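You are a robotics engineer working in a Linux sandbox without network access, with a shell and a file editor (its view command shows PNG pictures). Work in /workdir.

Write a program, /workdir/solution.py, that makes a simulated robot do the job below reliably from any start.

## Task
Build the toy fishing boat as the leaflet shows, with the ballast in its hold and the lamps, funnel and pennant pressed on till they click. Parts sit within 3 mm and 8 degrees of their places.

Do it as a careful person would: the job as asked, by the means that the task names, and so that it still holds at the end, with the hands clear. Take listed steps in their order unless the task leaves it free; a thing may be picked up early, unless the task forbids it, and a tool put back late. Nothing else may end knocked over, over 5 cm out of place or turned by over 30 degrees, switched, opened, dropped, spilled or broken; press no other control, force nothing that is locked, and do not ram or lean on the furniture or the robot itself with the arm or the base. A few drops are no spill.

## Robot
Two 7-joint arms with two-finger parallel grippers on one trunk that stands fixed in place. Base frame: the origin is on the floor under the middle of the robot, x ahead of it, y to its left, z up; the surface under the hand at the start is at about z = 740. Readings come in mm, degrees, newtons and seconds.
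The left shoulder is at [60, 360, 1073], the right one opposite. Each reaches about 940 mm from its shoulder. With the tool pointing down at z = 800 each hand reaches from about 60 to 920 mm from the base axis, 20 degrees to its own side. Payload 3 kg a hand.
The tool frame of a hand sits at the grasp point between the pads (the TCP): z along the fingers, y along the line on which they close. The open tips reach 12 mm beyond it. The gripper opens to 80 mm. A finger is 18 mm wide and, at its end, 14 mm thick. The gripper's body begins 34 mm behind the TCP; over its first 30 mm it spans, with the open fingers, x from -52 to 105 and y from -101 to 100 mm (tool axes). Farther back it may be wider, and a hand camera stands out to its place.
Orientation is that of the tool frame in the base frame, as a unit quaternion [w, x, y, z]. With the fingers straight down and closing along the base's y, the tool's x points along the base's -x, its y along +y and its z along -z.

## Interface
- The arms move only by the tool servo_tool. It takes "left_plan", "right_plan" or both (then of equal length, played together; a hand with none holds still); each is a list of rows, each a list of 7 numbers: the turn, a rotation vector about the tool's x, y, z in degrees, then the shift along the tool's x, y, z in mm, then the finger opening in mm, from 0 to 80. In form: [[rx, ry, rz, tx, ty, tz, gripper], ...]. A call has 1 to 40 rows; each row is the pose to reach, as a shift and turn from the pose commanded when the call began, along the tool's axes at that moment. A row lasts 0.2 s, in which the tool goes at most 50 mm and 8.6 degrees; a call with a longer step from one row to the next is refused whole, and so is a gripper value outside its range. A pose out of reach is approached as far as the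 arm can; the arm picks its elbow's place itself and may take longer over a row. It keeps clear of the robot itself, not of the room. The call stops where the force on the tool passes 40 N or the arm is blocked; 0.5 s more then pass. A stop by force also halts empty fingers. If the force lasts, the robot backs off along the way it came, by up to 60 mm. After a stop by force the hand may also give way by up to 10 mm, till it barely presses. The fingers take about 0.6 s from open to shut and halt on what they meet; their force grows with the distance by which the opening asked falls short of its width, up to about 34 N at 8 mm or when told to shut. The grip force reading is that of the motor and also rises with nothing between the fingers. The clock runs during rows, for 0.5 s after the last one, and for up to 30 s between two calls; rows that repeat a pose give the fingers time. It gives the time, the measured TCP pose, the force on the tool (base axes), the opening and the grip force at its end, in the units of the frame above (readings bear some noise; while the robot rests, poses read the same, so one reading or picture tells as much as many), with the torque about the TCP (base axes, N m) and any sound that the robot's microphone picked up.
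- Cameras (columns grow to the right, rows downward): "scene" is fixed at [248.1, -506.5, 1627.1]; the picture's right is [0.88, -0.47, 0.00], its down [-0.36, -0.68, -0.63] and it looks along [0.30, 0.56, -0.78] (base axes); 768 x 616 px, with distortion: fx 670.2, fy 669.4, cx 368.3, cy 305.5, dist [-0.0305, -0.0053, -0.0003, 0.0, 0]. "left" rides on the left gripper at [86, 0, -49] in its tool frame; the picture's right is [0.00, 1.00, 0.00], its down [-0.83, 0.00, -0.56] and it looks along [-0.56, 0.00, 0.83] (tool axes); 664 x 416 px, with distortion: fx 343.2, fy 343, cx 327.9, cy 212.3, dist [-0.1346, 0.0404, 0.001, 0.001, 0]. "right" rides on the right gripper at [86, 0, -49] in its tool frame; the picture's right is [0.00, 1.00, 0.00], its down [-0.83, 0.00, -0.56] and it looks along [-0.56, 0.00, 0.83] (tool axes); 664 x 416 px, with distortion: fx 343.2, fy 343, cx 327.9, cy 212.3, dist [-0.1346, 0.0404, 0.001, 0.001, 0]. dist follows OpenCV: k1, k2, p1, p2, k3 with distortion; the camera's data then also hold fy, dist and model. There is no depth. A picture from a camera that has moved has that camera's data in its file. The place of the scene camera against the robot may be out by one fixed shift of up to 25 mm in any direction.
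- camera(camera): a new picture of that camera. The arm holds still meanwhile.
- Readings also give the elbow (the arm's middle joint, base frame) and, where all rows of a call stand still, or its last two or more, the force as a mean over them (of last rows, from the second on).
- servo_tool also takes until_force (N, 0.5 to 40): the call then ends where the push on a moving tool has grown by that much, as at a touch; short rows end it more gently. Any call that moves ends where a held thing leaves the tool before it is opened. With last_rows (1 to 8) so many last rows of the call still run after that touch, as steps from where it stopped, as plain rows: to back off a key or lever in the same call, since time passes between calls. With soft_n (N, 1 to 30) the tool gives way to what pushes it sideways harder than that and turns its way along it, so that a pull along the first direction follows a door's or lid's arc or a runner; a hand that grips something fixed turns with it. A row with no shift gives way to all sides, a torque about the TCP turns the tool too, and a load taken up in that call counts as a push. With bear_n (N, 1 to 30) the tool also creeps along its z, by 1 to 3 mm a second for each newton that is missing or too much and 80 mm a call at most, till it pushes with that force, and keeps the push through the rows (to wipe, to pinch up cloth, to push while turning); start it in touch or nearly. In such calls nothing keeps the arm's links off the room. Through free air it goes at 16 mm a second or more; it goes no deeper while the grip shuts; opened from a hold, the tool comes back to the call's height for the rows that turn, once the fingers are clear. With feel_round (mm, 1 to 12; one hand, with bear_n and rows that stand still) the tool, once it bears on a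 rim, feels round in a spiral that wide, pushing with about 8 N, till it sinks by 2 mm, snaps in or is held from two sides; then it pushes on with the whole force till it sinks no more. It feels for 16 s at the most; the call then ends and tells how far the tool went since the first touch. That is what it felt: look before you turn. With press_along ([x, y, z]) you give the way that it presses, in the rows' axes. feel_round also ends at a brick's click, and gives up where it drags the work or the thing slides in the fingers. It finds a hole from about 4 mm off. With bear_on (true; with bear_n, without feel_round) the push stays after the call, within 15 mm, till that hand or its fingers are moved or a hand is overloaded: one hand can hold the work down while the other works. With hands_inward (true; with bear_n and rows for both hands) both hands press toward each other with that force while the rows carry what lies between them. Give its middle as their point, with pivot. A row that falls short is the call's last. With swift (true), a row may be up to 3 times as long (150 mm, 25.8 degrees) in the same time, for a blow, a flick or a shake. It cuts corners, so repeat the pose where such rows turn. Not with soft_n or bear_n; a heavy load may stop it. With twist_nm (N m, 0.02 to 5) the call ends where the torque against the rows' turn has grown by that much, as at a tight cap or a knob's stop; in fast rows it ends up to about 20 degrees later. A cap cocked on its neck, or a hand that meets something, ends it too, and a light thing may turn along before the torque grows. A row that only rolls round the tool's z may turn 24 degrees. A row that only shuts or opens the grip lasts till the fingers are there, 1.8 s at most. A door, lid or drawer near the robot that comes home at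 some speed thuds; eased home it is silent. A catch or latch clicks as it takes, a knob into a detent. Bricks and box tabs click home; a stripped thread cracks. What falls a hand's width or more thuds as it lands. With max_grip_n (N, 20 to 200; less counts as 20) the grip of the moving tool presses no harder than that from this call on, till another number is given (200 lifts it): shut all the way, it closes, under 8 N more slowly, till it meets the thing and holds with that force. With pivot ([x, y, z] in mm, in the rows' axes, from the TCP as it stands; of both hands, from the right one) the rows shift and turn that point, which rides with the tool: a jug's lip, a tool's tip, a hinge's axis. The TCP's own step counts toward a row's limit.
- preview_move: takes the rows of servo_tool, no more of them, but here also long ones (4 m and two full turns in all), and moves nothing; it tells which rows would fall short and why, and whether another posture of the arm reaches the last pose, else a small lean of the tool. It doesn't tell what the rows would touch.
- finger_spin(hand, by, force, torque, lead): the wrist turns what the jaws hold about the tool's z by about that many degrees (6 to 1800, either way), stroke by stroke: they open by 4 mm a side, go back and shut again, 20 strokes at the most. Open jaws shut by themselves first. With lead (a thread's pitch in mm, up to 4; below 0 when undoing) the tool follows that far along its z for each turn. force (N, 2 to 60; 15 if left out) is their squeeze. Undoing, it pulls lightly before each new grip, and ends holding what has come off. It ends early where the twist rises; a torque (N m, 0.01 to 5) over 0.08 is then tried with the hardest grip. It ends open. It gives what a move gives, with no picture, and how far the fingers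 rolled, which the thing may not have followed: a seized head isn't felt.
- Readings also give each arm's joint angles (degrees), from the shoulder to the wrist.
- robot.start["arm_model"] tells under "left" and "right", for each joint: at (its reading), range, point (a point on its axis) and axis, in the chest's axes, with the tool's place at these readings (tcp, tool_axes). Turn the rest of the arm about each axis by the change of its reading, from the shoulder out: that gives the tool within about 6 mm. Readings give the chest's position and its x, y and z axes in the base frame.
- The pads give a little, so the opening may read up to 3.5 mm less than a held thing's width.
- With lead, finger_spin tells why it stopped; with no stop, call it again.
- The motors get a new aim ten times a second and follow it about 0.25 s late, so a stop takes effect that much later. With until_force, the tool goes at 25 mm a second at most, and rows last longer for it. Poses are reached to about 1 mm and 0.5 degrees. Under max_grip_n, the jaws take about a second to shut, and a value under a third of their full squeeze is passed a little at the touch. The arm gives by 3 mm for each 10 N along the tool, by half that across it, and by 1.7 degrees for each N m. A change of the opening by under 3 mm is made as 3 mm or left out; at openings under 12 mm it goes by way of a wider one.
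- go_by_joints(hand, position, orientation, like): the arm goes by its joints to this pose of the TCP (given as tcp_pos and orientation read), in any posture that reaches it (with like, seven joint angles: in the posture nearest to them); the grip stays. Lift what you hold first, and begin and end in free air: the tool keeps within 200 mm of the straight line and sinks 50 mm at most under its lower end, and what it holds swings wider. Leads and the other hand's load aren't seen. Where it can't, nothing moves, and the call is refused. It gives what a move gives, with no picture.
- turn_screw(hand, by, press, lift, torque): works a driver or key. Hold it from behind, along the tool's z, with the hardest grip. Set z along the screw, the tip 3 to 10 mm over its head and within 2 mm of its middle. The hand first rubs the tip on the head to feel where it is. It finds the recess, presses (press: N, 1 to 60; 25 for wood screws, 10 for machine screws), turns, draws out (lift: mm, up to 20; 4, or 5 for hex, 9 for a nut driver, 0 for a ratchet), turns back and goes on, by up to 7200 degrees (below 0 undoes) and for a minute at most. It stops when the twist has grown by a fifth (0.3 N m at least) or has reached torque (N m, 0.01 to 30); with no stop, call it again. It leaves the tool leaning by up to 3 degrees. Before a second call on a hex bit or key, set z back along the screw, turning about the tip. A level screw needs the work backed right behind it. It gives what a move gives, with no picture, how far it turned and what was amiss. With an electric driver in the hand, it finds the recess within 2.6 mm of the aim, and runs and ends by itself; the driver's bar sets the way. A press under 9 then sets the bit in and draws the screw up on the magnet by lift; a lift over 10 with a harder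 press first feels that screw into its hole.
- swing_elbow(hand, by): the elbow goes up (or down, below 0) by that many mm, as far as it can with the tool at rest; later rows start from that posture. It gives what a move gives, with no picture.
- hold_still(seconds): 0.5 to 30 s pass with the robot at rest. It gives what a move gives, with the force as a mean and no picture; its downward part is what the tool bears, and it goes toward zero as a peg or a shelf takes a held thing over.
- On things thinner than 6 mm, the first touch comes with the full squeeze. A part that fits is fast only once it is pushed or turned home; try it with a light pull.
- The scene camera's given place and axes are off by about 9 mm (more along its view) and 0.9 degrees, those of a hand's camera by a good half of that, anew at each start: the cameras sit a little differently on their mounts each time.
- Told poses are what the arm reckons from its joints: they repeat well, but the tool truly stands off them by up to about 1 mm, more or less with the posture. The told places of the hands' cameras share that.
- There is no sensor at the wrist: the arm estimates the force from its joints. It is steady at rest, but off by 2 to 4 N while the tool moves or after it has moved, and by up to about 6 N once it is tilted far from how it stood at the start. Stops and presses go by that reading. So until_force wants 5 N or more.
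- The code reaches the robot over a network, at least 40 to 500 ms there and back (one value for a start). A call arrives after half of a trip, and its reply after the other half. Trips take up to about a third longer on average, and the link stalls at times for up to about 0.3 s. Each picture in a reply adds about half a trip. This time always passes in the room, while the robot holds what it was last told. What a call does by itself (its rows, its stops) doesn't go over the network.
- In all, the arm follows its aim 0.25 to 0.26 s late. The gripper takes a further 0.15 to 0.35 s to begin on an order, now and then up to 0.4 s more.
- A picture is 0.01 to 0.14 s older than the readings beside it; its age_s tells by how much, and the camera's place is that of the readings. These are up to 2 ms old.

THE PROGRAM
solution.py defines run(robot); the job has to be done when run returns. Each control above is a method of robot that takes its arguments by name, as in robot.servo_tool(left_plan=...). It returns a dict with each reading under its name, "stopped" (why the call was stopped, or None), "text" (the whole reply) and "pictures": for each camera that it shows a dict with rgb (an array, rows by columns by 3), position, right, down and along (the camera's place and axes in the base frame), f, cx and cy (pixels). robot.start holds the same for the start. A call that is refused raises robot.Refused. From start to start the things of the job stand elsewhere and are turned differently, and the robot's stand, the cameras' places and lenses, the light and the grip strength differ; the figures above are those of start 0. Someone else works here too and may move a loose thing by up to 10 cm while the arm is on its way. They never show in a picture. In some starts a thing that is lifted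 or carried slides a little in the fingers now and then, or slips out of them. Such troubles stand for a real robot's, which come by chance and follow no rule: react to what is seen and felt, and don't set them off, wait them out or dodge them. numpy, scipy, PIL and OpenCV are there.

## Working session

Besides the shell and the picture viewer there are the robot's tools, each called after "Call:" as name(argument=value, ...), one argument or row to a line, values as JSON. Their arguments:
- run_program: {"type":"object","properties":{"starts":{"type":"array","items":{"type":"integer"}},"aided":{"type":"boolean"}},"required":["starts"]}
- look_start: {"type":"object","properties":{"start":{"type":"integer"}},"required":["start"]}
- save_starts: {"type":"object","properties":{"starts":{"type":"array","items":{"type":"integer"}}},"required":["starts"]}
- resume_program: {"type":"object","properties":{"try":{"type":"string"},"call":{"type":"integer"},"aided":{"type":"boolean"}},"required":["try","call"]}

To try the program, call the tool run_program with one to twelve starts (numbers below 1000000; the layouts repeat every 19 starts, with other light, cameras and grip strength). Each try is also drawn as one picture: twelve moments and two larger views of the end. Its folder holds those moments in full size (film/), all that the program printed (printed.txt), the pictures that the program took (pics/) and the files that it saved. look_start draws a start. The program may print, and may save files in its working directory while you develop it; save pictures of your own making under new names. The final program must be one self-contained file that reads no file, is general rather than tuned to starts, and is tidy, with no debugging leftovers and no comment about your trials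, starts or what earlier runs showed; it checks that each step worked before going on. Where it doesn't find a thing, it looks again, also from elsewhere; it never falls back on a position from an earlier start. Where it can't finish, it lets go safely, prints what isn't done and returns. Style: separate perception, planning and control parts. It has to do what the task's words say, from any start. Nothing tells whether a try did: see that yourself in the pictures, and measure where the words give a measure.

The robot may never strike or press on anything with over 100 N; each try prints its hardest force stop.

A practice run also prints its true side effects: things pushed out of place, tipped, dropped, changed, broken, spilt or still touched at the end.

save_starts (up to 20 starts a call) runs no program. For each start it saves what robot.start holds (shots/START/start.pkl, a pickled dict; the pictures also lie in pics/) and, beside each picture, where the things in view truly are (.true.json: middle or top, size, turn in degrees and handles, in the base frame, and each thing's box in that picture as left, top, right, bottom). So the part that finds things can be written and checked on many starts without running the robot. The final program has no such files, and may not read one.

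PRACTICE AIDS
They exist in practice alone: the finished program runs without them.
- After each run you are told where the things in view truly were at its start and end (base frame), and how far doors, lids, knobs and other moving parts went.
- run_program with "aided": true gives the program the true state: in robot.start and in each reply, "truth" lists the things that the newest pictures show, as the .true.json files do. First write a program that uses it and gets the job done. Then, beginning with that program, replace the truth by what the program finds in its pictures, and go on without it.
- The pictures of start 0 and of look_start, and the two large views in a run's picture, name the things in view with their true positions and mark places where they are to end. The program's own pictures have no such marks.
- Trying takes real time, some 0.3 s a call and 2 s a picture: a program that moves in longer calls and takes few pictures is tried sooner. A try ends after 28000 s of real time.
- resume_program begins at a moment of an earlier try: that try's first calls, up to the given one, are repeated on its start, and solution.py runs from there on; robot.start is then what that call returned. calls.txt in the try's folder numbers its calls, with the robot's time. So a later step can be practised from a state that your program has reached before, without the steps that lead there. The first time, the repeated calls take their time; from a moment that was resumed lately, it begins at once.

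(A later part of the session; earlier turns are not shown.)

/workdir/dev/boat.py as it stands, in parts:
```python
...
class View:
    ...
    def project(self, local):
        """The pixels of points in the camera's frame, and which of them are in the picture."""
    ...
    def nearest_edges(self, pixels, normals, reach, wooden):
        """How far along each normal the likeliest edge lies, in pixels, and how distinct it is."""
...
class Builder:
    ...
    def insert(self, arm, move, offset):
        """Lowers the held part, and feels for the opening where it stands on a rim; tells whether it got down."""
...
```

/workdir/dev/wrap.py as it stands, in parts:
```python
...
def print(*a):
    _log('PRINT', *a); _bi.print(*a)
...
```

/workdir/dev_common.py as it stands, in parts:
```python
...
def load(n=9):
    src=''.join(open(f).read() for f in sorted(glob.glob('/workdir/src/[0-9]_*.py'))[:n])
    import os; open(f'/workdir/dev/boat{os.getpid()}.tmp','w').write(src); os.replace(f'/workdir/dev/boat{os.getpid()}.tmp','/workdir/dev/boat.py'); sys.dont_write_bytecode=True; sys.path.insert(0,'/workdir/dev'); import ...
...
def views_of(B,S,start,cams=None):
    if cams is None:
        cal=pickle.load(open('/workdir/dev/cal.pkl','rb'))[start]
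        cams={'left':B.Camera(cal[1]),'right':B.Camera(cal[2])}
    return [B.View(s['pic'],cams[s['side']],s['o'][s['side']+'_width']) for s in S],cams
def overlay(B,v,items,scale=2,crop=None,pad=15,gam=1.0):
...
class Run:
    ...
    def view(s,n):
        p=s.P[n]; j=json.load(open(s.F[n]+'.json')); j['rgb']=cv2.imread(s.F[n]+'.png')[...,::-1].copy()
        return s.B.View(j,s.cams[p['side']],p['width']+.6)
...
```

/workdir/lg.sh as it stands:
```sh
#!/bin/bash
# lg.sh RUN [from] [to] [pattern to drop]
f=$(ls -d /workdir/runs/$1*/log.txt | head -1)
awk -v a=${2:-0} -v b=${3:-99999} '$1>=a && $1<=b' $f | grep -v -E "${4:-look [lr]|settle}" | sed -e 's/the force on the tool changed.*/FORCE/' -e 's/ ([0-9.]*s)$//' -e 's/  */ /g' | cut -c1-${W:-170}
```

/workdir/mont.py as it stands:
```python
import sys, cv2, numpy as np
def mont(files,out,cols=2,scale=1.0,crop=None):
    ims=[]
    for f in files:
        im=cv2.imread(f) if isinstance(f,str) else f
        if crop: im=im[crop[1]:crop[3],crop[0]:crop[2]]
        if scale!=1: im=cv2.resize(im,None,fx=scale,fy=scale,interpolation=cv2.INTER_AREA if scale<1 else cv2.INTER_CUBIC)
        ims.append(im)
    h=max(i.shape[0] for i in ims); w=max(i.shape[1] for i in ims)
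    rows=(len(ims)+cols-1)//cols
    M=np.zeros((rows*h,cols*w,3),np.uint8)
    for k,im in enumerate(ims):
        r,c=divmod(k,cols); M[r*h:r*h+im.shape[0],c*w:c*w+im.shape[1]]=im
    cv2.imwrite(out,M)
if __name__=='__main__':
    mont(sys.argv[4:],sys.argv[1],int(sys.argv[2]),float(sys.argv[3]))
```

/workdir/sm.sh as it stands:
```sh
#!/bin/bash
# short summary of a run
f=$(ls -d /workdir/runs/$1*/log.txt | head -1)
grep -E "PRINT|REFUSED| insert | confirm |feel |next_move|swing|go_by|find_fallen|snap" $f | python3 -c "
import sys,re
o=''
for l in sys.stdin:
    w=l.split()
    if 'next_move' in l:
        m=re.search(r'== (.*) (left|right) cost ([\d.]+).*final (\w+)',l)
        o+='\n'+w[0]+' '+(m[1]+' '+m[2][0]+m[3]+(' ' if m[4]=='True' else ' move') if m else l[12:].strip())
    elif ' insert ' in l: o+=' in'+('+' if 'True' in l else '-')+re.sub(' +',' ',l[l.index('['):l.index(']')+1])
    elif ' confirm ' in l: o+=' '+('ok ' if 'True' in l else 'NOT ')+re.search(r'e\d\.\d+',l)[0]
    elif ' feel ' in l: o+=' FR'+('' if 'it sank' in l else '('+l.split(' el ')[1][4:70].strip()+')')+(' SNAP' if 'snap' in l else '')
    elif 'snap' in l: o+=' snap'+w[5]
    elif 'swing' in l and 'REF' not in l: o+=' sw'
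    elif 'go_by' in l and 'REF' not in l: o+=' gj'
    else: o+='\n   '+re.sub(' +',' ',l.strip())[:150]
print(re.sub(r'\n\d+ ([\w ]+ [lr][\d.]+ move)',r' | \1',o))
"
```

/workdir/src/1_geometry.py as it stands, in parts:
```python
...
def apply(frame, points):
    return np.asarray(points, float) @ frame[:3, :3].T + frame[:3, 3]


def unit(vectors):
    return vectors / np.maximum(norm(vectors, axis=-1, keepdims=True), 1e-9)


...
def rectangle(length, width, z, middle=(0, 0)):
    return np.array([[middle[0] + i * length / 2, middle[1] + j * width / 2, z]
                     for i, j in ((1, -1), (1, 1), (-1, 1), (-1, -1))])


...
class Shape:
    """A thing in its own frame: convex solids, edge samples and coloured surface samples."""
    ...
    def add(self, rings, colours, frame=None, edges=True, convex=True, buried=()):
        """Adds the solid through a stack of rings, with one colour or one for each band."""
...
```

Call:
run_program(
  starts=[1,3,4],
  aided=true,
)

```text
start 1: the program ran to its end; ended at 1517 s after 570 calls; force stops 2, the hardest at 40 N; side effects: none; picture: runs/025_start1/film.png
truly, at the start (base frame, mm): ballast weight middle [471.0, -13.0, 750.0], turned -3.0 degrees; hatch cover middle [754.0, -342.0, 751.0], turned 153.0 degrees; deck house middle [611.0, 259.0, 752.0], turned -98.0 degrees; wheelhouse middle [716.0, 251.0, 753.0], turned -174.0 degrees; wheelhouse roof middle [596.0, 359.0, 744.0], turned 66.0 degrees; net drum middle [784.0, 359.0, 755.0], turned -13.0 degrees; toy lifebuoy middle [735.0, 159.0, 745.0], turned -56.0 degrees; mast middle [769.0, -254.0, 809.0], turned -103.0 degrees; lookout tub middle [527.0, -303.0, 747.0], turned -161.0 degrees; roof lamp middle [648.0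, -253.0, 747.0], turned -32.0 degrees; port lamp middle [731.0, -79.0, 747.0], turned -104.0 degrees; starboard lamp middle [455.0, 158.0, 747.0], turned -179.0 degrees; ship funnel middle [707.0, 19.0, 752.0], turned 114.0 degrees; pennant middle [628.0, -428.0, 745.0], turned 168.0 degrees; toy hull middle [610.0, 0.0, 809.0], turned -90.0 degrees; mast block middle [769.0, -254.0, 754.0], turned -103.0 degrees
truly, at the end (base frame, mm): hatch cover middle [610.0, -67.0, 802.0], turned 90.0 degrees; deck house middle [610.0, 17.0, 809.0], turned -90.0 degrees; wheelhouse middle [610.0, -6.0, 834.0], turned 180.0 degrees; wheelhouse roof middle [610.0, -5.0, 851.0], turned 0.0 degrees; net drum middle [609.0, 100.0, 814.0], turned -90.0 degrees; toy lifebuoy middle [610.0, 150.0, 802.0], turned 4.0 degrees; mast middle [610.0, -124.0, 830.0], turned 165.0 degrees; lookout tub middle [610.0, -124.0, 871.0], turned 141.0 degrees; roof lamp middle [610.0, -6.0, 867.0], turned -86.0 degrees; port lamp middle [652.0, -6.0, 807.0], turned -155.0 degrees; starboard lamp middle [568.0, -6.0, 807.0], turned 73.0 degrees; ship funnel middle [610.0, 42.0, 840.0], turned -102.0 degrees; pennant middle [609.0, -137.0, 898.0], turned -93.0 degrees
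starboard lamp: the left arm fell short
hatch cover: the fingers did not shut on it
deck house: it does not go onto its seat
deck house: it does not go onto its seat
The boat is built.
calls 570 pictures 134 clock 1517.3 real 1256

start 3: the program ran to its end; ended at 413 s after 137 calls; force stops 0; side effects: none; picture: runs/025_start3/film.png
truly, at the start (base frame, mm): ballast weight middle [526.0, -332.0, 750.0], turned 26.0 degrees; hatch cover middle [702.0, -429.0, 751.0], turned -89.0 degrees; deck house middle [655.0, 260.0, 752.0], turned -139.0 degrees; wheelhouse middle [529.0, 259.0, 753.0], turned -167.0 degrees; wheelhouse roof middle [730.0, 12.0, 744.0], turned -173.0 degrees; net drum middle [743.0, 88.0, 755.0], turned 98.0 degrees; toy lifebuoy middle [453.0, 165.0, 745.0], turned 3.0 degrees; mast middle [730.0, -277.0, 809.0], turned -56.0 degrees; lookout tub middle [512.0, -429.0, 747.0], turned 93.0 degrees; roof lamp middle [445.0, -180.0, 747.0], turned -73.0 degrees; port lamp middle [647.0, -368.0, 747.0], turned 64.0 degrees; starboard lamp middle [887.0, -265.0, 747.0], turned 49.0 degrees; ship funnel middle [493.0, -42.0, 752.0], turned -43.0 degrees; pennant middle [403.0, -53.0, 745.0], turned -32.0 degrees; toy hull middle [610.0, -50.0, 809.0], turned -90.0 degrees; mast block middle [730.0, -277.0, 754.0], turned -56.0 degrees
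truly, at the end (base frame, mm): ballast weight middle [609.0, -115.0, 779.0], turned -90.0 degrees; hatch cover middle [702.0, -429.0, 751.0], turned -89.0 degrees; deck house middle [655.0, 260.0, 752.0], turned -139.0 degrees; wheelhouse middle [529.0, 259.0, 753.0], turned -167.0 degrees; wheelhouse roof middle [730.0, 12.0, 744.0], turned -173.0 degrees; net drum middle [743.0, 88.0, 755.0], turned 98.0 degrees; toy lifebuoy middle [453.0, 165.0, 745.0], turned 3.0 degrees; mast middle [730.0, -277.0, 809.0], turned -56.0 degrees; lookout tub middle [512.0, -429.0, 747.0], turned 93.0 degrees; roof lamp middle [445.0, -180.0, 747.0], turned -73.0 degrees; port lamp middle [647.0, -368.0, 747.0], turned 64.0 degrees; starboard lamp middle [417.0, -323.0, 747.0], turned 96.0 degrees; ship funnel middle [493.0, -42.0, 752.0], turned -43.0 degrees; pennant middle [403.0, -53.0, 745.0], turned -32.0 degrees
starboard lamp: there is no free way
starboard lamp: there is no free way
starboard lamp: there is no free way
starboard lamp: there is no free way
starboard lamp: there is no free way
starboard lamp: there is no free way
starboard lamp: there is no free way
starboard lamp: there is no free way
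starboard lamp: there is no free way
Not done: starboard lamp, port lamp, hatch cover, net drum, lifebuoy, deck house, funnel, wheelhouse, roof, roof lamp, mast, lookout tub, pennant
calls 137 pictures 45 clock 413.1 real 300

start 4: the program ran to its end; ended at 911 s after 357 calls; force stops 1, the hardest at 40 N; side effects: none; picture: runs/025_start4/film.png
truly, at the start (base frame, mm): ballast weight middle [703.0, -331.0, 750.0], turned 37.0 degrees; hatch cover middle [566.0, -233.0, 751.0], turned 116.0 degrees; deck house middle [431.0, 295.0, 752.0], turned 41.0 degrees; wheelhouse middle [470.0, 108.0, 753.0], turned 35.0 degrees; wheelhouse roof middle [605.0, 392.0, 744.0], turned -55.0 degrees; net drum middle [751.0, 254.0, 755.0], turned -59.0 degrees; toy lifebuoy middle [800.0, 331.0, 745.0], turned -84.0 degrees; mast middle [779.0, -205.0, 809.0], turned -94.0 degrees; lookout tub middle [797.0, 63.0, 747.0], turned 46.0 degrees; roof lamp middle [350.0, -206.0, 747.0], turned -57.0 degrees; port lamp middle [722.0, 9.0, 747.0], turned 162.0 degrees; starboard lamp middle [771.0, -264.0, 747.0], turned 16.0 degrees; ship funnel middle [464.0, 16.0, 752.0], turned 168.0 degrees; pennant middle [475.0, -116.0, 745.0], turned -138.0 degrees; toy hull middle [610.0, 50.0, 809.0], turned -90.0 degrees; mast block middle [779.0, -205.0, 754.0], turned -94.0 degrees
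truly, at the end (base frame, mm): hatch cover middle [611.0, -17.0, 802.0], turned 90.0 degrees; deck house middle [431.0, 295.0, 752.0], turned 41.0 degrees; wheelhouse middle [470.0, 108.0, 753.0], turned 35.0 degrees; wheelhouse roof middle [605.0, 392.0, 744.0], turned -55.0 degrees; net drum middle [611.0, 150.0, 814.0], turned -90.0 degrees; toy lifebuoy middle [611.0, 200.0, 802.0], turned 180.0 degrees; mast middle [779.0, -205.0, 809.0], turned -94.0 degrees; lookout tub middle [797.0, 63.0, 747.0], turned 46.0 degrees; roof lamp middle [350.0, -206.0, 747.0], turned -57.0 degrees; port lamp middle [653.0, 44.0, 807.0], turned -56.0 degrees; starboard lamp middle [569.0, 44.0, 807.0], turned 122.0 degrees; ship funnel middle [464.0, 16.0, 752.0], turned 168.0 degrees; pennant middle [475.0, -116.0, 745.0], turned -138.0 degrees
ballast: it has slipped out of the fingers
port lamp: there is no free way
port lamp: there is no free way
port lamp: there is no way to take it
port lamp: it does not click
hatch cover: the fingers did not shut on it
deck house: there is no free way
deck house: there is no free way
deck house: there is no free way
deck house: there is no free way
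deck house: there is no free way
deck house: there is no free way
deck house: there is no free way
deck house: there is no free way
deck house: there is no free way
Not done: deck house, funnel, wheelhouse, roof, roof lamp, mast, lookout tub, pennant
calls 357 pictures 102 clock 911.4 real 671
```

```bash
cd /workdir; ./sm.sh 025_start1; ./sm.sh 025_start3 | head -12;  ./sm.sh 025_start4 | head -40
```

```text
 sw
33 ballast l6.3  in+[ 0.18 -0.06 -2.49] ok e0.79 | starboard lamp l6.8 move sw sw sw
   70 169.4 PRINT starboard lamp: the left arm fell short
   79 193.4 find_fallen starboard lamp True [466.12 159.27 745.88] up [ 0.99 0.14 -0.09] ERR [ 1.26 -1.05 -1.97] tilt 90/95 yaw 92.0/-119 (4.8s) | starboard lamp r7.5 move gj sw | starboard lamp r4.9 move
106 starboard lamp r0.1  sw FR in+[-1.53 -1.09 1.17] snap18 | port lamp r8.1 move | port lamp l4.8 move
155 port lamp r0.1  gj in+[0.11 0.15 1.14] snap18
175 hatch cover r0.0  gj
   187 462.2 PRINT hatch cover: the fingers did not shut on it NOT e0.00
   195 479.4 find_fallen hatch cover True [ 753.49 -343.76 734.67] up [0. 0.02 1. ] ERR [-0.41 -1.56 -4.84] tilt 0/1 yaw 153.0/153 (5.1s)
195 hatch cover r0.1  in+[ 0.13 -0.11 0.14] ok e0.92
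210 net drum l0.6  in+[ 0.44 -0.56 -0.61] ok e0.76
226 lifebuoy l0.0  sw in+[ 0.34 0.14 -0.55] ok e0.82
242 deck house l2.7  FR(the left tool went since the first touch: [-0.8, 1.9, -2.3] stops) FR(the left tool went since the first touch: [-0.4, -2.4, -4.5] stops) FR in-[ 0.03 -0.37 22.3 ] FR FR FR(the left tool went since the first touch: [0.5, -0.5, -6.0] stops) in-[ 0.99 -3.29 29.47] FR FR(the left tool went since the first touch: [-1.5, -1.4, -6.5] stops) FR in-[ 0.64 -0.98 23.22]
   277 745.3 PRINT deck house: it does not go onto its seat sw gj NOT e0.28
   288 773.8 find_fallen deck house True [379.82 34.33 739.08] up [ 0. -0. 1.] ERR [ 0.81 -1.67 -0.92] tilt 0/0 yaw 133.0/133 (6.4s)
288 deck house l2.5  FR(the left tool went since the first touch: [-1.7, -1.1, -4.4] stops) FR in-[-0.44 -2.28 34.29] FR FR FR(the left tool went since the first touch: [-1.6, -0.9, -3.5] stops) in-[-0.46 -0.73 33.77] FR(the left tool went since the first touch: [-2.4, 4.2, -5.8] stops) FR FR in-[ 0.56 -2.38 26.9 ]
   324 946.9 PRINT deck house: it does not go onto its seat NOT e0.33
   332 967.0 find_fallen deck house True [382.22 32.07 738.87] up [ 0. -0. 1.] ERR [ 1.22 -0.93 -1.13] tilt 0/0 yaw 135.0/135 (6.3s)
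332 deck house l2.5  in+[ 0.56 -0.52 -0.89] ok e0.95 | funnel l9.6 move | funnel r5.0 move | funnel r5.0 move
381 funnel r1.2  sw gj in+[0.12 0.83 1.14] snap18
402 wheelhouse l0.8  gj in+[ 0.47 -0.59 -1.28] ok e0.74
421 roof l1.0  sw FR in+[ 0.33 -1.45 -1.92] ok e0.67 | roof lamp r7.5 move
453 roof lamp l1.1  sw gj sw FR in+[0.9 0.46 0.96] snap18
475 mast r0.0  sw in+[ 0.5 -0.4 -1.83] ok e0.85
493 lookout tub r1.3  in+[ 0.78 -0.33 -2.13] ok e0.95 | pennant r9.7 move
521 pennant r0.2  sw gj
527 pennant r0.3  in-[1.47 1.35 9.93] in-[-0.56 -0.38 10.8 ] in-[ 0.83 -1.14 10.56] in-[ 0.78 -0.07 10.9 ] in-[-0.16 0.76 10.68] in-[-0.55 0.28 10.72] in-[ 0.96 -2.26 10.77] in-[ 1.3 0.92 10.93] in+[0.78 1.85 1.16] snap18 sw
   570 1517.3 PRINT The boat is built.
   570 1517.3 PRINT calls 570 pictures 134 clock 1517.3 real 1256
 sw
34 ballast r5.4  FR in+[-0.65 3.15 -1.1 ] ok e0.67 | starboard lamp r19.4 move | starboard lamp l12.7 move
   68 194.2 PRINT starboard lamp: there is no free way
   75 209.1 find_fallen starboard lamp True [ 425.3 -321.77 747.26] up [ 1. 0. -0.] ERR [-1.47 -0.39 0.26] tilt 88/90 yaw 96.0/-171 (4.7s) | starboard lamp l12.6 move
   76 219.7 PRINT starboard lamp: there is no free way
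   83 234.6 find_fallen starboard lamp True [ 425.7 -321.64 747.1 ] up [1. 0. 0.] ERR [-1.06 -0.31 0.1 ] tilt 88/90 yaw 96.0/4 (3.5s) | starboard lamp l12.6 move
   84 243.8 PRINT starboard lamp: there is no free way
   91 258.6 find_fallen starboard lamp True [ 425.35 -321.76 751.86] up [ 0.98 0.11 -0.14] ERR [-1.34 -0.19 3.46] tilt 88/98 yaw 96.0/-133 (4.8s) | starboard lamp l14.7 move sw
   95 278.1 PRINT starboard lamp: there is no free way
   103 298.0 find_fallen starboard lamp True [ 424.98 -321.68 747.07] up [ 1. -0. -0.] ERR [-1.77 -0.37 0.07] tilt 88/90 yaw 96.0/-172 (4.4s) | starboard lamp l12.6 move gj
   105 309.8 PRINT starboard lamp: there is no free way
   112 324.7 find_fallen starboard lamp True [ 425.43 -321.76 747.07] up [ 1. -0. -0.] ERR [-1.34 -0.36 0.07] tilt 88/90 yaw 96.0/-171 (5.3s) | starboard lamp l12.6 move
 sw sw
34 ballast r5.0 
   46 121.0 PRINT ballast: it has slipped out of the fingers NOT e0.13
   53 136.2 find_fallen ballast True [ 650.01 -162.13 740.72] up [0.18 0.1 0.98] ERR [ 2.11 0.8 -6.5 ] tilt 13/12 yaw 64.0/64 (4.3s)
53 ballast r6.8  FR in+[-1.24 2.44 -3.41] ok e0.64 | starboard lamp r10.4 move | starboard lamp r6.6 move
91 starboard lamp r1.8  sw sw gj in+[0.58 0.14 2.42] snap25 | port lamp r17.5 move sw | port lamp l11.9 move gj
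   131 324.0 PRINT port lamp: there is no free way
   138 337.9 find_fallen port lamp True [ 450.8 -367.01 739.5 ] up [-0.08 -0.01 1. ] ERR [0.62 1.06 2.37] tilt 90/5 yaw 74.0/0 (4.3s)
138 port lamp r1.8  | port lamp l11.8 move
   141 351.6 PRINT port lamp: there is no free way
   148 365.4 find_fallen port lamp True [ 461.33 -369.89 743.84] up [ 0.97 -0.22 -0.07] ERR [ 0.83 0.79 -3.88] tilt 90/94 yaw 74.0/92 (5.6s)
148 next_move == port lamp NONE (0.5s)
   148 365.4 PRINT port lamp: there is no way to take it
   155 385.9 find_fallen port lamp True [ 451.21 -367.16 735.69] up [-0.08 -0.04 1. ] ERR [ 1.05 1.25 -1.45] tilt 90/5 yaw 74.0/-1 (4.4s)
155 port lamp r2.0  FR(the right tool went since the first touch: [-7.8, 3.7, -2.8]) in+[-7.43 3.76 3.05]
   176 448.0 PRINT port lamp: it does not click
   183 462.2 find_fallen port lamp True [ 633.39 -371.78 739.97] up [ 0. -0. 1.] ERR [1.39 2.22 2.87] tilt 90/0 yaw 60.0/-1 (5.8s)
183 port lamp r0.3  | port lamp r7.0 move
200 port lamp r1.8  sw gj in+[-0.74 0.61 2.2 ] snap25
220 hatch cover r1.1 
   229 574.1 PRINT hatch cover: the fingers did not shut on it gj NOT e0.26
   239 598.6 find_fallen hatch cover True [ 568.57 -231.9 732.97] up [ 0. -0.04 1. ] ERR [ 2.2 0.89 -6.54] tilt 0/2 yaw 116.0/116 (3.6s)
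239 hatch cover r1.4  FR in+[-1.08 0.86 -1.39] ok e0.85
256 net drum l1.4  sw in+[ 0.5 -0.08 -1.64] ok e0.72
274 lifebuoy l0.0  in+[ 0.16 -0.35 -2.18] ok e0.92
289 deck house r3.9  sw gj
   293 709.2 PRINT deck house: there is no free way NOT e0.00
   300 723.2 find_fallen deck house True [430.94 294.8 737.32] up [-0. 0. 1.] ERR [-0.06 -0.2 -2.68] tilt 0/0 yaw 41.0/41 (4.8s)
300 deck house r3.9 
   301 733.1 PRINT deck house: there is no free way NOT e0.00
   308 746.9 find_fallen deck house True [430.79 294.88 737.05] up [-0. 0. 1.] ERR [-0.21 -0.12 -2.95] tilt 0/0 yaw 41.0/41 (5.4s)
308 deck house r3.9 
   309 757.3 PRINT deck house: there is no free way NOT e0.00
   316 771.2 find_fallen deck house True [431.02 295. 737.13] up [-0. 0. 1.] ERR [ 0.03 0. -2.87] tilt 0/0 yaw 41.0/41 (5.6s)
316 deck house r3.9 
   317 782.1 PRINT deck house: there is no free way NOT e0.00
   324 796.0 find_fallen deck house True [431.15 294.92 737.07] up [-0. 0. 1.] ERR [ 0.15 -0.09 -2.93] tilt 0/0 yaw 41.0/41 (8.8s)
324 deck house r3.9 
   325 810.5 PRINT deck house: there is no free way NOT e0.00
   332 824.5 find_fallen deck house True [430.96 294.85 737.44] up [-0. 0. 1.] ERR [-0.03 -0.14 -2.56] tilt 0/0 yaw 41.0/41 (5.8s)
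```

```bash
cd /workdir && ./lg.sh 025_start3 52 68 | cut -c1-160; echo; ./lg.sh 025_start4 289 293 | cut -c1-160
```

```text
 52 148.6 servo r 2 [609.3, -115.6, 791.6] F [2.1, -0.1, -0.9] w 7.0 q [ 20 34 4 118 25 25 -89] el -272
 53 150.8 servo r 7 [609.5, -128.8, 845.0] F [0.6, -0.6, -1.3] w 9.2 q [ 19 26 3 120 23 30 -88] el -286
 54 150.8 confirm ballast True e0.67 off [-0.38 -0.69 -0.03 -0.21 -0.68 -0.09] ERR [ 0.09 -2.31 -0.36] tilt 0/0 yaw -90.0/-90
 54 150.8 next_move == starboard lamp right cost 19.4 w14 [ 888.6 -263.3 756.4] y65 t-30 > [ 411.4 -330.8 756.4] y-172 t-30 final False
 54 150.8 route right to [ 866.7 -311. 847.3] y65 t-30 rows 15 top 887 
 55 156.3 servo r 16 [867.6, -310.5, 847.3] F [0.4, -1.6, -2.4] w 32.1 q [ -2 60 2 62 34 51 -87] el -369
 56 156.3 find starboard lamp False 
 56 156.3 recognise starboard lamp True [ 879.6 -273.29 746.95] ERR [-0.82 -0.89 -0.05] tilt 91/90 yaw 49.0/38
 57 158.4 servo r 4 [881.1, -278.2, 787.0] F [0.6, -1.0, -1.8] w 32.1 q [ 1 69 2 55 34 44 -82] el -351
 58 158.4 recognise starboard lamp True [ 879.74 -272.8 746.47] ERR [-0.47 -0.59 -0.53] tilt 91/90 yaw 49.0/44
 59 162.6 servo r 14 7.0 [889.4, -262.8, 757.0] F [2.2, -1.4, -2.1] w 32.1 q [ 2 77 2 45 33 45 -78] el -344
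 60 164.2 servo r 2 [889.5, -262.8, 757.0] F [1.8, -1.2, -2.3] w 12.9 q [ 2 78 2 44 33 46 -77] el -344
 61 165.9 servo r 5 [890.1, -262.5, 777.3] F [0.9, -1.1, -1.5] w 12.9 q [ 2 74 2 48 33 46 -77] el -344
 61 165.9 route right to [ 411.4 -330.8 776.8] y-172 t-30 rows 39 top 927 
 62 172.1 servo r 24 [501.8, -313.5, 925.5] F [0.9, 0.4, -1.0] w 12.9 q [ 2 3 2 137 8 55 -146] el -354
 63 176.1 servo r 16 [412.6, -329.0, 774.7] F [-0.3, 3.2, -0.5] w 12.9 q [ 4 20 2 142 -3 47 -180] el -344
 64 179.3 servo r 13 5 [411.3, -330.5, 756.3] F [0.2, 2.3, -0.8] w 12.9 q [ 3 24 2 142 -3 45 -180] el -346 stopped in row 12 (right hand): FORCE
 65 180.9 servo r 2 [411.2, -330.5, 756.3] F [0.1, 2.3, -0.7] w 27.9 q [ 3 24 2 142 -3 45 -180] el -346
 66 183.1 servo r 7 [438.9, -326.7, 804.1] F [-1.6, 3.1, -1.3] w 27.9 q [ 3 18 2 138 -3 54 -180] el -347
 66 183.1 next_move == starboard lamp left cost 12.7 w14 [ 410.6 -330.6 756.3] y-172 t46 > [ 419.2 -323.1 758. ] y-120 t-32 final False
 66 183.1 route right to [ 420. -430. 1100.] y-0 t0 rows 42 top 1100 
 67 189.7 servo r 24 [431.2, -372.7, 1100.0] F [-0.5, 2.5, -0.8] w 27.9 q [ -8 -22 6 135 -1 84 -108] el -346
 68 194.2 servo r 19 [421.1, -431.3, 1100.1] F [0.3, 1.7, -1.4] w 27.9 q [-28 -35 15 146 9 68 -19] el -288
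 68 194.2 route left to [ 335.9 -341.3 829.2] y-172 t46 NONE
 68 194.2 PRINT starboard lamp: there is no free way
 68 194.2 route right to [ 428.4 -328.6 985.2] y-0 t25 rows 8 top 1099 

 289 699.1 confirm lifebuoy True e0.92 off [ 0.04 0.36 -0.94 0.09 1. -0.14] ERR [-0.9 0.76 -0.02] tilt 0/0 yaw 180.0/-90
 289 699.1 next_move == deck house right cost 3.9 w52 [422.3 286.4 758.8] y-139 t12 > [610.5 79.8 818. ] y90 t12 final True
 290 701.2 swing l 0 [610.3, 199.0, 864.5] F [0.5, 1.4, -1.0] w 49.3 q [-16 26 32 122 -22 38 -74] el 372 left hand out of reach, approached as far as the arm ca
 290 701.2 route left to [ 420. 430. 1100.] y-0 t0 rows 24 top 1100 
 291 706.7 servo l 24 [420.5, 429.3, 1101.1] F [-1.5, -0.4, 0.7] w 49.3 q [-39 -37 24 146 16 69 -24] el 252 stops so far: 1, the hardest at 40 N
 292 707.5 servo l 1 [420.7, 429.2, 1101.1] F [-1.1, -0.6, 1.1] w 49.3 q [-39 -37 24 146 15 69 -24] el 252 stops so far: 1, the hardest at 40 N
 293 709.2 go_by l 0 [420.7, 429.3, 1101.1] F [-1.4, 0.6, 0.4] w 49.3 q [ -8 -34 -3 146 -2 67 -9] el 350 stops so far: 1, the hardest at 40 N
 293 709.2 route right to [405.8 272. 861.5] y-139 t12 NONE
 293 709.2 PRINT deck house: there is no free way
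 293 709.2 route left to [435.7 294.2 985.2] y-0 t25 rows 9 top 1101 
```

```bash
cd /workdir && grep calibrate runs/025_start*/log.txt | cut -c1-220; ./lg.sh 025_start4 220 229 | cut -c1-160;  ./lg.sh 025_start1 175 187 | cut -c1-160
```

```text
runs/025_start1/log.txt:  33   73.0 calibrate True [609.78  -1.01 796.75] -90.03 [array([ -1.32,  -5.06, -11.84,  -0.27,   0.34,   0.05]), array([-2.12,  3.43, -2.7 , -0.02, -0.53,  0.32])] (1.3s)
runs/025_start3/log.txt:  34   76.6 calibrate True [609.61 -50.22 797.03] -90.03 [array([  3.07,  -1.57, -11.75,  -0.31,  -0.09,   0.23]), array([ 3.76, -3.18, -0.33,  0.01, -0.28, -0.38])] (0.9s)
runs/025_start4/log.txt:  34   71.5 calibrate True [610.67  51.16 795.89] -89.91 [array([-0.47,  2.59, 12.56, -0.71, -0.11, -0.23]), array([-0.86,  0.46,  1.06, -0.12, -0.13, -0.31])] (0.9s)
 220 556.2 servo r 8 [663.4, 38.2, 867.9] F [-0.1, -1.5, 1.5] w 28.0 q [25 48 9 75 4 63 59] el -225
 220 556.2 next_move == hatch cover right cost 1.1 w12 [ 567.6 -231.4 763.5] y161 t0 > [611.2 -16.6 813.7] y-45 t0 final True
 220 556.2 route right to [ 567.6 -231.4 868.5] y161 t0 rows 31 top 868 
 221 562.5 servo r 24 [591.0, -169.2, 867.4] F [0.3, -0.1, 1.8] w 24.8 q [-13 25 32 123 -17 39 -86] el -359
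 222 564.7 servo r 8 [568.6, -232.1, 866.9] F [-1.4, -1.1, 1.3] w 24.8 q [ -27 20 40 132 -23 34 -132] el -389
 223 564.7 recognise hatch cover True [ 566.88 -231.72 737.82] ERR [ 0.87 1.28 -1.68] tilt 0/0 yaw 116.0/116
 224 566.4 servo r 4 [565.7, -232.5, 797.4] F [1.2, -1.4, 1.0] w 24.8 q [ -20 30 31 130 -33 28 -124] el -396
 225 566.4 recognise hatch cover True [ 566.71 -231.6 737.44] ERR [ 0.68 1.38 -2.06] tilt 0/0 yaw 116.0/116
 226 570.1 servo r 14 7.0 [565.9, -232.2, 763.8] F [1.2, -2.6, 5.0] w 24.8 q [ -17 34 27 129 -37 25 -121] el -393
 227 571.1 servo r 2 [565.9, -232.3, 763.8] F [2.1, -1.1, 2.9] w 16.4 q [ -17 34 26 129 -37 24 -121] el -393 stops so far: 1, the hardest at 40 N stopped in row
 228 572.1 servo r 2 [565.8, -232.3, 763.8] F [2.0, -1.6, 2.1] w 20.3 q [ -17 34 26 129 -37 24 -121] el -393 stops so far: 1, the hardest at 40 N
 229 574.1 servo r 7 [566.2, -232.3, 818.1] F [0.6, -1.7, 2.4] w 20.3 q [ -22 27 34 131 -30 30 -126] el -395 stops so far: 1, the hardest at 40 N
 229 574.1 PRINT hatch cover: the fingers did not shut on it
 229 574.1 route right to [ 420. -430. 1100.] y-0 t0 rows 33 top 1100 
 175 438.1 servo r 7 [651.3, -8.0, 867.6] F [0.4, -0.5, -0.7] w 28.3 q [ 48 40 -21 94 18 50 36] el -182
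 175 438.1 next_move == hatch cover right cost 0.0 w12 [ 753.6 -343.7 764.1] y108 t0 > [608.9 -68. 813.8] y45 t0 final True
 175 438.1 route right to [ 420. -430. 1100.] y-0 t0 rows 24 top 1100 
 176 444.1 servo r 24 [420.8, -428.0, 1101.4] F [-0.2, 1.1, -0.8] w 28.3 q [ 33 -43 -37 145 -25 73 12] el -492
 177 444.9 servo r 1 [420.8, -428.2, 1101.7] F [-0.6, 0.8, -1.1] w 28.3 q [ 33 -43 -37 145 -25 73 12] el -491
 178 446.8 go_by r 0 [421.0, -428.7, 1101.8] F [-0.7, -0.3, -0.4] w 28.3 q [ -8 -34 -3 146 -2 67 -9] el -349
 178 446.8 route right to [ 753.6 -343.7 869.1] y108 t0 rows 24 top 1101 
 179 452.3 servo r 24 [754.7, -344.4, 869.2] F [-0.6, -0.7, -0.5] w 25.3 q [ 1 39 0 92 0 49 -106] el -355
 180 453.1 servo r 1 [754.6, -344.4, 869.1] F [-1.0, -0.5, -0.9] w 25.3 q [ 1 39 0 92 0 49 -106] el -355
 181 453.1 recognise hatch cover True [ 752.9 -342.45 737.84] ERR [-1.1 -0.43 -1.66] tilt 0/0 yaw 153.0/153
 182 454.7 servo r 4 [753.2, -342.5, 796.9] F [-0.9, -0.5, -0.4] w 25.3 q [ 2 46 -1 91 1 43 -107] el -351
 183 454.7 recognise hatch cover True [ 752.32 -341.99 737.51] ERR [-1.67 0.02 -1.99] tilt 0/0 yaw 153.0/153
 184 458.4 servo r 14 7.0 [753.8, -341.8, 763.0] F [0.8, 0.6, 1.0] w 25.3 q [ 2 50 0 90 1 40 -107] el -350
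 185 459.5 servo r 2 [753.6, -341.7, 763.0] F [-0.3, 0.8, -0.1] w 17.2 q [ 2 50 0 90 1 40 -107] el -350 stops so far: 1, the hardest at 40 N stopped in row 1 (r
 186 460.5 servo r 2 [753.6, -341.6, 763.0] F [-0.2, 0.7, -0.1] w 20.2 q [ 2 50 0 90 1 40 -107] el -350 stops so far: 1, the hardest at 40 N
 187 462.2 servo r 6 [753.8, -341.7, 817.8] F [-1.4, 0.4, -0.8] w 20.2 q [ 2 44 0 92 0 44 -107] el -352 stops so far: 1, the hardest at 40 N
 187 462.2 PRINT hatch cover: the fingers did not shut on it
 187 462.2 route right to [ 756.7 -342. 985.2] y-0 t25 rows 26 top 985 
```

```bash
cd /workdir && W=200 ./lg.sh 025_start1 242 266 | sed -e 's/stops so far: ., the hardest at 40 N//' -e 's/the left tool went since the first touch//' ; W=200 ./lg.sh 025_start1 340 346 | sed -e 's/stops so far: ., the hardest at 40 N//'
```

```text
 242 574.3 confirm lifebuoy True e0.82 off [ 0.39 -0.26 -0.07 -0.08 -0.44 0.03] ERR [ 0.83 -0.84 -0.08] tilt 0/0 yaw 4.0/90
 242 574.3 next_move == deck house left cost 2.7 w52 [615.3 287.9 759.6] y-98 t-12 > [609.8 46.2 817.9] y-90 t-12 final True
 242 574.3 route left to [618.4 309.5 862.3] y-98 t-12 rows 7 top 865 
 243 578.4 servo l 8 [617.6, 310.0, 862.8] F [-0.5, -0.5, -0.4] w 65.9 q [ -18 22 21 124 7 36 -102] el 392 
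 244 578.4 recognise deck house True [611.31 257.56 738.4 ] ERR [ 0.31 -1.43 -1.6 ] tilt 0/0 yaw -98.0/-98
 245 580.0 servo l 4 [615.6, 295.2, 794.0] F [1.3, 1.6, -0.7] w 65.9 q [ -15 32 20 124 4 28 -100] el 395 
 246 580.0 recognise deck house True [611.24 257.11 738.89] ERR [ 0.26 -1.85 -1.11] tilt 0/0 yaw -98.0/-98
 247 583.9 servo l 15 7.0 [615.0, 287.8, 759.9] F [0.4, 2.1, 0.2] w 65.9 q [-14 36 18 122 3 24 -99] el 394 
 248 585.3 servo l 2 [615.0, 287.8, 759.8] F [0.7, 2.2, 0.2] w 51.8 q [ -14 36 18 122 3 24 -100] el 395 
 249 586.9 servo l 5 [615.1, 288.1, 779.3] F [0.2, 1.0, -2.5] w 51.8 q [-14 34 19 123 3 26 -99] el 394 
 249 586.9 route left to [609.8 46.4 907.9] y-90 t-12 rows 14 top 908 
 250 591.6 servo l 15 [609.2, 47.1, 907.9] F [-0.5, 0.9, 0.9] w 51.7 q [ 4 26 25 113 0 38 -64] el 310 
 251 591.6 find_in_hand deck house e1.00 c0.89 change [-0.98 0.02 -0.03] [ 0.01 0.09 -0.01] ERR [ 0.6 -2.72 -0.91] tilt 0/0 yaw -90.0/-90
 251 591.6 track_boat True [610.12 -0.79 797.09] -90.06 
 252 593.0 servo l 3 [609.5, 47.9, 890.7] F [0.7, 3.0, 0.3] w 51.8 q [ 5 28 24 114 -1 36 -64] el 308 
 253 593.0 find_in_hand deck house e1.00 c0.90 change [-1.02 0. -0.05] [0.03 0.06 0.03] ERR [ 0.28 -3.14 -1.31] tilt 0/0 yaw -90.0/-90
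 253 593.0 track_boat True [610.03 -0.66 797.12] -90.07 
 254 598.6 servo l 24 7.0 [609.5, 46.8, 858.9] F [-0.1, -1.9, 3.9] w 51.7 q [ 5 31 24 114 -2 32 -64] el 306 
 255 600.1 servo l 24 7.0 [609.4, 46.5, 857.9] F [2.2, -2.1, -0.2] w 51.7 q [ 5 32 23 114 -2 32 -63] el 306  stopped in row 5 (left hand): FORCE
 256 617.1 servo l 2 feel [608.8, 48.6, 855.4] F [5.9, -4.7, 5.4] w 51.7 q [ 5 32 24 114 -2 32 -64] el 307 : [-0.8, 1.9, -2.3] stops so far: 1, the hardest at 4
 257 633.9 servo l 2 feel [608.4, 46.3, 850.7] F [9.5, 5.7, 6.2] w 51.8 q [ 6 32 23 113 -4 32 -61] el 305 : [-0.4, -2.4, -4.5] stops so far: 1, the hardest at 4
 258 649.7 servo l 2 feel [609.5, 47.9, 840.6] F [0.3, 1.8, 0.5] w 51.7 q [ 5 34 24 113 -4 32 -62] el 307 : [1.1, 1.4, -10.2] stops so far: 1, the hardest at 40
 258 649.7 insert deck house False [ 0.03 -0.37 22.3 ]
 259 653.1 servo l 14 [609.7, 48.0, 890.9] F [-1.3, 1.0, -3.3] w 51.7 q [ 3 28 26 113 -2 37 -63] el 313 
 260 653.1 find_in_hand deck house e1.00 c0.87 change [-2.64 0.01 -1.37] [-0.04 -1.84 0.25] ERR [ 0.48 -2.64 -1.48] tilt 2/2 yaw -89.0/-90
 260 653.1 track_boat True [610.05 -0.35 797.12] -90.14 
 261 657.2 servo l 24 7.0 [610.1, 49.9, 873.8] F [-0.8, 1.9, -0.4] w 51.7 q [ 4 30 24 113 -4 35 -61] el 308  stopped in row 16 (left hand): FORCE
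 262 660.6 servo l 2 feel [609.8, 48.4, 855.2] F [-1.3, 1.7, 0.2] w 51.7 q [ 4 32 24 113 -4 32 -62] el 309 : [-0.6, -1.6, -17.1] stops so far: 1, the hardest at
 263 672.4 servo l 2 feel [609.8, 46.8, 851.9] F [-1.1, 0.3, -1.3] w 51.7 q [ 5 32 24 113 -5 31 -61] el 306 : [0.0, -1.6, -3.1] stops so far: 1, the hardest at 
 264 689.6 servo l 2 feel [610.5, 46.4, 845.9] F [4.0, -3.4, 4.3] w 51.8 q [ 4 34 25 113 -5 31 -62] el 310 : [0.5, -0.5, -6.0] stops so far: 1, the hardest at 4
 264 689.6 insert deck house False [ 0.99 -3.29 29.47]
 265 692.6 servo l 12 [608.1, 48.7, 886.0] F [0.6, 1.6, -2.8] w 51.8 q [ 2 29 27 114 -3 35 -63] el 315 
 266 692.6 find_in_hand deck house e0.98 c0.89 change [-2.63 -0.04 -1.79] [-0.05 -2.07 0.28] ERR [ 0.39 -2.02 -0.97] tilt 2/2 yaw -91.0/-91
 266 692.6 track_boat True [610.05 -0.42 797.09] -90.13 
 340 993.8 servo l 2 [402.3, 13.3, 759.8] F [0.3, 1.8, -2.9] w 51.7 q [ 24 31 19 128 -19 36 -166] el 240 
 341 995.4 servo l 5 [402.2, 13.4, 780.2] F [-0.1, 2.3, -4.8] w 51.7 q [ 23 28 20 129 -17 38 -167] el 247 
 341 995.4 route left to [611.2 45.5 908.2] y-90 t-12 rows 35 top 933 
 342 1002.9 servo l 24 [481.9, 25.7, 804.3] F [-0.2, 1.8, -2.0] w 51.7 q [ 31 25 8 132 24 17 -75] el 244 
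 343 1005.9 servo l 12 [610.2, 47.4, 907.9] F [-1.2, 2.3, -1.6] w 51.7 q [ 25 24 3 113 16 39 -75] el 269 
 344 1005.9 find_in_hand deck house e1.00 c0.88 change [-1.53 0.07 -0.08] [ 0.01 0.23 -0.05] ERR [ 0.86 -2.45 -1.04] tilt 0/0 yaw -90.0/-90
 344 1005.9 track_boat True [610.05 -1.94 797.14] -89.91 
 345 1007.3 servo l 3 [610.1, 46.9, 891.3] F [-1.2, 1.8, -1.3] w 51.7 q [ 25 26 3 113 16 37 -75] el 265 
 346 1007.3 find_in_hand deck house e1.00 c0.90 change [-1.42 0.05 -0.12] [ 0.04 0.25 -0.01] ERR [ 0.84 -2.55 -0.73] tilt 0/0 yaw -90.0/-90
 346 1007.3 track_boat True [610.17 -1.79 797.11] -89.90 
```

```bash
cd /workdir && cat > t12.py <<'EOF'
from dev_common import *
B=load(); cal=pickle.load(open('dev/cal.pkl','rb'))
for st in (0,1,2,3,4,5,6,7): print(st,cal[st][1],cal[st][2])
R=Run(B,'025_start1'); c=list(R.P); ims=[]
def fs(o):
    f=B.Shape(2.0)
    for side in (-1,1):
        def section(inner, outer, z): return B.rectangle(18, outer - inner, z, (0, side * (o + inner + outer) / 2))
        f.add([section(1.4, 21, -9), section(1.4, 15, 12)], 'black')
    return f
for n in (c[0],c[5]):
    v=R.view(n); v.fingers=[]; 
    ims.append(overlay(B,v,[(fs(80.5),v.tool)],scale=2.4,crop=(90,270,570,416),gam=0.6))
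cv2.imwrite('v/a.png',np.vstack(ims))
EOF
python3 t12.py
```

```text
0 [ 0.09 -2.76 -1.61 -0.21 -0.13  0.  ] [ 2.53  0.12  1.93 -0.11  0.3  -0.4 ]
1 [ -1.52  -5.27 -12.27  -0.25   0.38   0.02] [-2.21  3.72 -2.9   0.02 -0.53  0.29]
2 [ 7.25  6.61 -3.66  0.31  0.27 -0.35] [ 0.87  3.73 -0.98  0.45  0.25  0.06]
3 [  3.02  -1.81 -11.55  -0.27  -0.08   0.21] [ 3.31 -3.04  0.09  0.07 -0.26 -0.38]
4 [ 0.16  3.88 11.51 -0.57 -0.17 -0.22] [-0.55  0.67  0.34 -0.12 -0.17 -0.34]
5 [-2.29 -2.45 -6.09 -0.48  0.13 -0.03] [-0.08  4.32  1.8   0.11 -0.34 -0.22]
6 [-2.53 -2.86  0.48  0.26 -0.35  0.08] [ -0.47   0.1  -12.59  -0.32  -0.51   0.61]
7 [ 3.7  -3.28  8.23  0.04  0.02 -0.27] [-2.81 -0.1   2.73  0.15 -0.45 -0.17]
```

View /workdir/v/a.png

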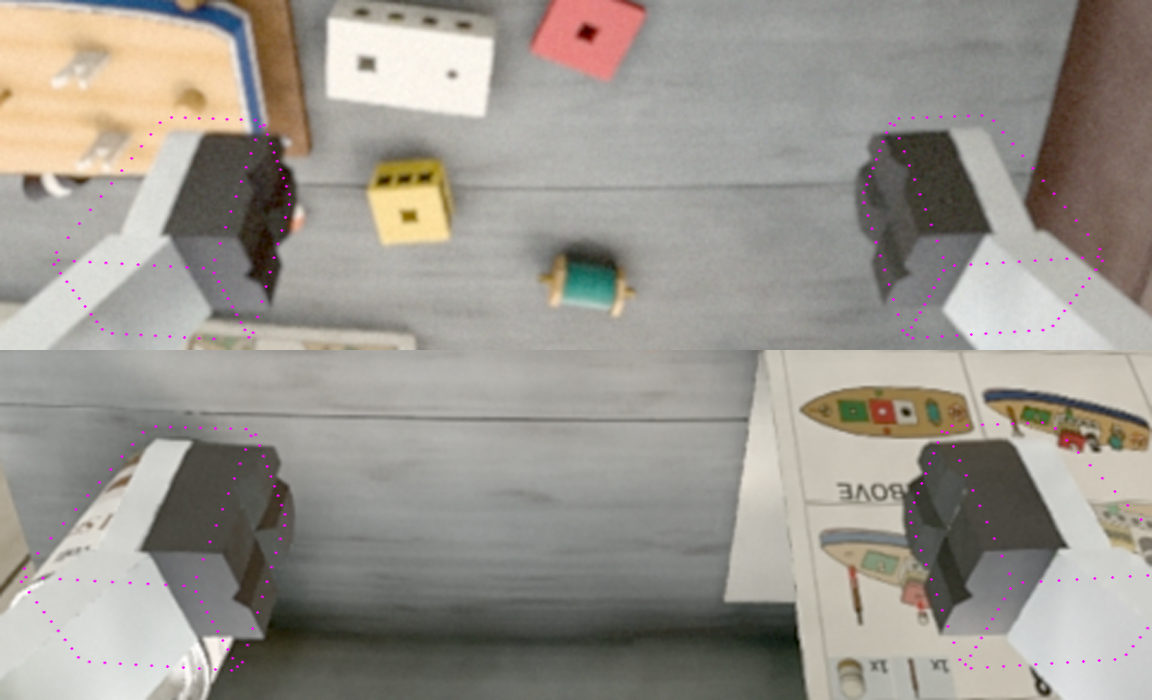

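```bash
cd /workdir && cat > t13.py <<'EOF'
from dev_common import *
from scipy.optimize import least_squares
B=load(); cal=pickle.load(open('dev/cal.pkl','rb')); inv=np.linalg.inv
R=Run(B,'025_start1'); c=list(R.P); v=R.view(c[5]); M=inv(v.tool)@v.frame
def back(X,Y,axis,val):
    px=np.array([90+(X+.5)/2.4-.5,270+(Y-350+.5)/2.4-.5])
    def f(p):
        P=np.insert(p,axis,val); return v.project(B.apply(inv(M),P[None]))[0][0]-px
    return np.insert(least_squares(f,[0,0]).x,axis,val)
for n,(X,Y) in dict(tipo=(192,443),tipi=(273,447),backo=(146,550),backi=(225,553),wtip=(153,440),rtipo=(1014,440),rtipi=(935,442),rbacko=(1062,547),rbacki=(985,550)).items(): print(n,back(X,Y,0,9))
for n,(X,Y) in dict(faro=(200,636),fari=(262,638),rfaro=(1008,632),rfari=(942,634)).items(): print(n,back(X,Y,0,-9))
EOF
python3 t13.py; python3 - <<'EOF'
import pickle
S=pickle.load(open('/workdir/data/s0.pkl','rb')); print([(s['tag'],s['side'],s['o'][s['side']+'_width']) for s in S])
EOF
cat t3.py | head -30
```

```text
tipo [  9.   -48.55   9.55]
tipi [  9.   -38.36   9.28]
backo [  9.   -48.3   -5.13]
backi [  9.   -39.48  -5.06]
wtip [  9.   -53.66   9.82]
rtipo [ 9.   49.5   9.41]
rtipi [ 9.   39.68  9.54]
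rbacko [ 9.   48.69 -5.22]
rbacki [ 9.   40.14 -5.11]
faro [ -9.   -47.77  -5.09]
fari [ -9.   -40.08  -4.95]
rfaro [-9.   48.77 -4.95]
rfari [-9.   40.62 -4.76]
[('survey', 'left', 79.9), ('survey', 'left', 79.9), ('survey', 'left', 79.9), ('survey', 'left', 79.9), ('cal', 'left', 79.9), ('cal', 'left', 79.9), ('cal', 'left', 30.0), ('cal', 'left', 30.0), ('cal', 'left', 79.9), ('cal', 'left', 9.1), ('survey', 'right', 79.9), ('survey', 'right', 79.9), ('survey', 'right', 79.9), ('survey', 'right', 79.9), ('cal', 'right', 79.9), ('cal', 'right', 79.9), ('cal', 'right', 29.5), ('cal', 'right', 29.5), ('cal', 'right', 79.7), ('cal', 'right', 9.6)]
from dev_common import *
from mont import mont
B=load(); K=B.kit(); cal=pickle.load(open('dev/cal.pkl','rb')); print(B.CAMERA_MOUNT.round(5))
P={}; E={p.name:[] for p in K}
for st in range(19):
    S=pickle.load(open(f'data/s{st}.pkl','rb')); V,cams=views_of(B,S,st); H=cal[st][0]
    t={x['name']:x for s in S for x in s['truth']}
    if st==0: print({k:(v['centre'],v['size'],v['yaw'],v['tilt']) for k,v in t.items()})
    bl=B.moved_solids(H,B.HULL.solids[:4]); P[st]={}
    for p in K:
        T=true_pose(B,p,t[NAMES.get(p.name,p.name)])
        vs=sorted([v for v in V if v.pixels(T[None,:3,3],bl)[1][0]],key=lambda v:np.linalg.norm(v.eye-T[:3,3]))[:5]
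        F,f=B.fit(p.shape,T,vs,(2,2,1,.1,.1,4),bl,reaches=(3,2,1.5)); P[st][p.name]=F
        E[p.name].append(np.r_[B.apply(F,p.middle)-B.apply(T,p.middle),B.turn_of(F@np.linalg.inv(T))[2],f])
    P[st]['truth']=t
    if st==3:
        mont([overlay(B,V[i],[(p.shape,P[st][p.name]) for p in K]+[(B.HULL,H),(B.STAND,H),(B.finger_shape(S[i]['o'][S[i]['side']+'_width']),V[i].tool)],1.5,'all') for i in (3,9,11,16)],'v/a.png',2)
for k,e in E.items(): print(k,np.mean(e,0),np.std(e,0),np.min(np.array(e)[:,-1]).round(2))
pickle.dump(P,open('dev/poses.pkl','wb'))
```

```bash
cd /workdir && cat > t14.py <<'EOF'
from dev_common import *
B=load(); cal=pickle.load(open('dev/cal.pkl','rb')); inv=np.linalg.inv
def segs(o):
    out=[]
    for s in (-1,1):
        Y=lambda y:s*(o/2+y)
        out+=[((9,Y(1),9.5),(9,Y(8),9.5),(0,0,1)),((9,Y(9.05),8.5),(9,Y(8.85),2.5),(0,s,0)),((9,Y(8.85),2),(9,Y(8.6),-4),(0,s,0)),((9,Y(1),-5.1),(9,Y(7.5),-5.1),(0,0,1)),((8,Y(8.4),-5.1),(-8,Y(8.4),-5.1),(0,s,0)),((-9,Y(1),-5),(-9,Y(7.5),-5),(0,0,1))]
    return out
A=[];W=[]
for st in range(19):
    S=pickle.load(open(f'data/s{st}.pkl','rb')); V,cams=views_of(B,S,st)
    for side in B.SIDES:
        r=[]
        for s,v in zip(S,V):
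            o=s['o'][side+'_width']
            if s['side']!=side or o<79: continue
            M=inv(v.frame)@v.tool; row=[]
            for a,b,d in segs(o):
                P=np.linspace(a,b,8); px=v.project(B.apply(M,P))[0]; al=B.unit(px[-1]-px[0]); n=np.tile(al[::-1]*[1,-1],(8,1))
                k=((v.project(B.apply(M,P+np.array(d)*.01))[0]-px)/.01*n).sum(1)
                off,w=v.nearest_edges(px,n,6,np.zeros(8,bool)); row.append((np.median(off/k),np.mean(w)))
            r.append(row)
        r=np.array(r); A.append(np.median(r[...,0],0)); W.append(np.r_[r[...,1].mean(0),r[...,0].std(0)])
A=np.array(A); W=np.array(W); print(A[:10]); print('median',np.median(A,0)); print('mean',A.mean(0)); print('std',A.std(0)); print('w',W.mean(0)[:12]); print('within',np.median(W,0)[12:])
EOF
python3 t14.py
```

```text
[[-0.6   0.5   0.72 -1.35  1.64 -1.19 -0.68  0.14  0.39 -1.32  1.3  -1.15]
 [-0.49  0.06  0.34 -1.15  1.11 -1.04 -0.39  0.87  1.11 -1.13  1.75 -1.07]
 [ 0.74  0.74  0.97 -0.01  0.24  0.07  0.63  0.26  0.5  -0.1  -0.02  0.04]
 [-0.08  0.22  0.5  -0.45  0.29 -0.39  0.02  0.32  0.6  -0.5   0.46 -0.4 ]
 [-1.15  0.7   0.97 -1.58  2.15 -1.4  -0.92 -0.11  0.16 -1.37  0.66 -1.29]
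 [ 2.09  0.2   0.53  1.7   2.15  1.62 -1.68  0.63  0.93 -1.73 -2.03 -0.3 ]
 [ 1.33  0.38  0.66  0.71 -0.76  0.77  1.17  0.43  0.67  0.68 -0.54  0.72]
 [ 0.49  0.43  0.72 -0.13  0.31  0.01  0.59  0.13  0.37 -0.17 -0.1  -1.66]
 [ 0.42 -1.01 -0.76 -0.07 -1.26  0.09  0.53  0.58  0.82  0.11  0.24  0.26]
 [ 1.08  0.    0.28  0.54 -1.01  0.65  1.36  0.75  1.03  0.7  -0.44  0.77]]
median [ 0.28  0.32  0.61 -0.17  0.65 -0.05  0.08  0.32  0.57 -0.57  0.44 -0.63]
mean [ 0.14  0.3   0.57 -0.15  0.66  0.06  0.05  0.39  0.64 -0.61  0.16 -0.6 ]
std [0.8  0.53 0.52 0.92 1.   1.02 0.7  0.37 0.37 0.74 1.02 0.77]
w [0.73 0.83 0.83 0.46 0.74 0.54 0.72 0.83 0.84 0.47 0.69 0.47]
within [0.04 0.02 0.03 0.02 0.02 0.05 0.04 0.03 0.03 0.02 0.03 0.05]
```

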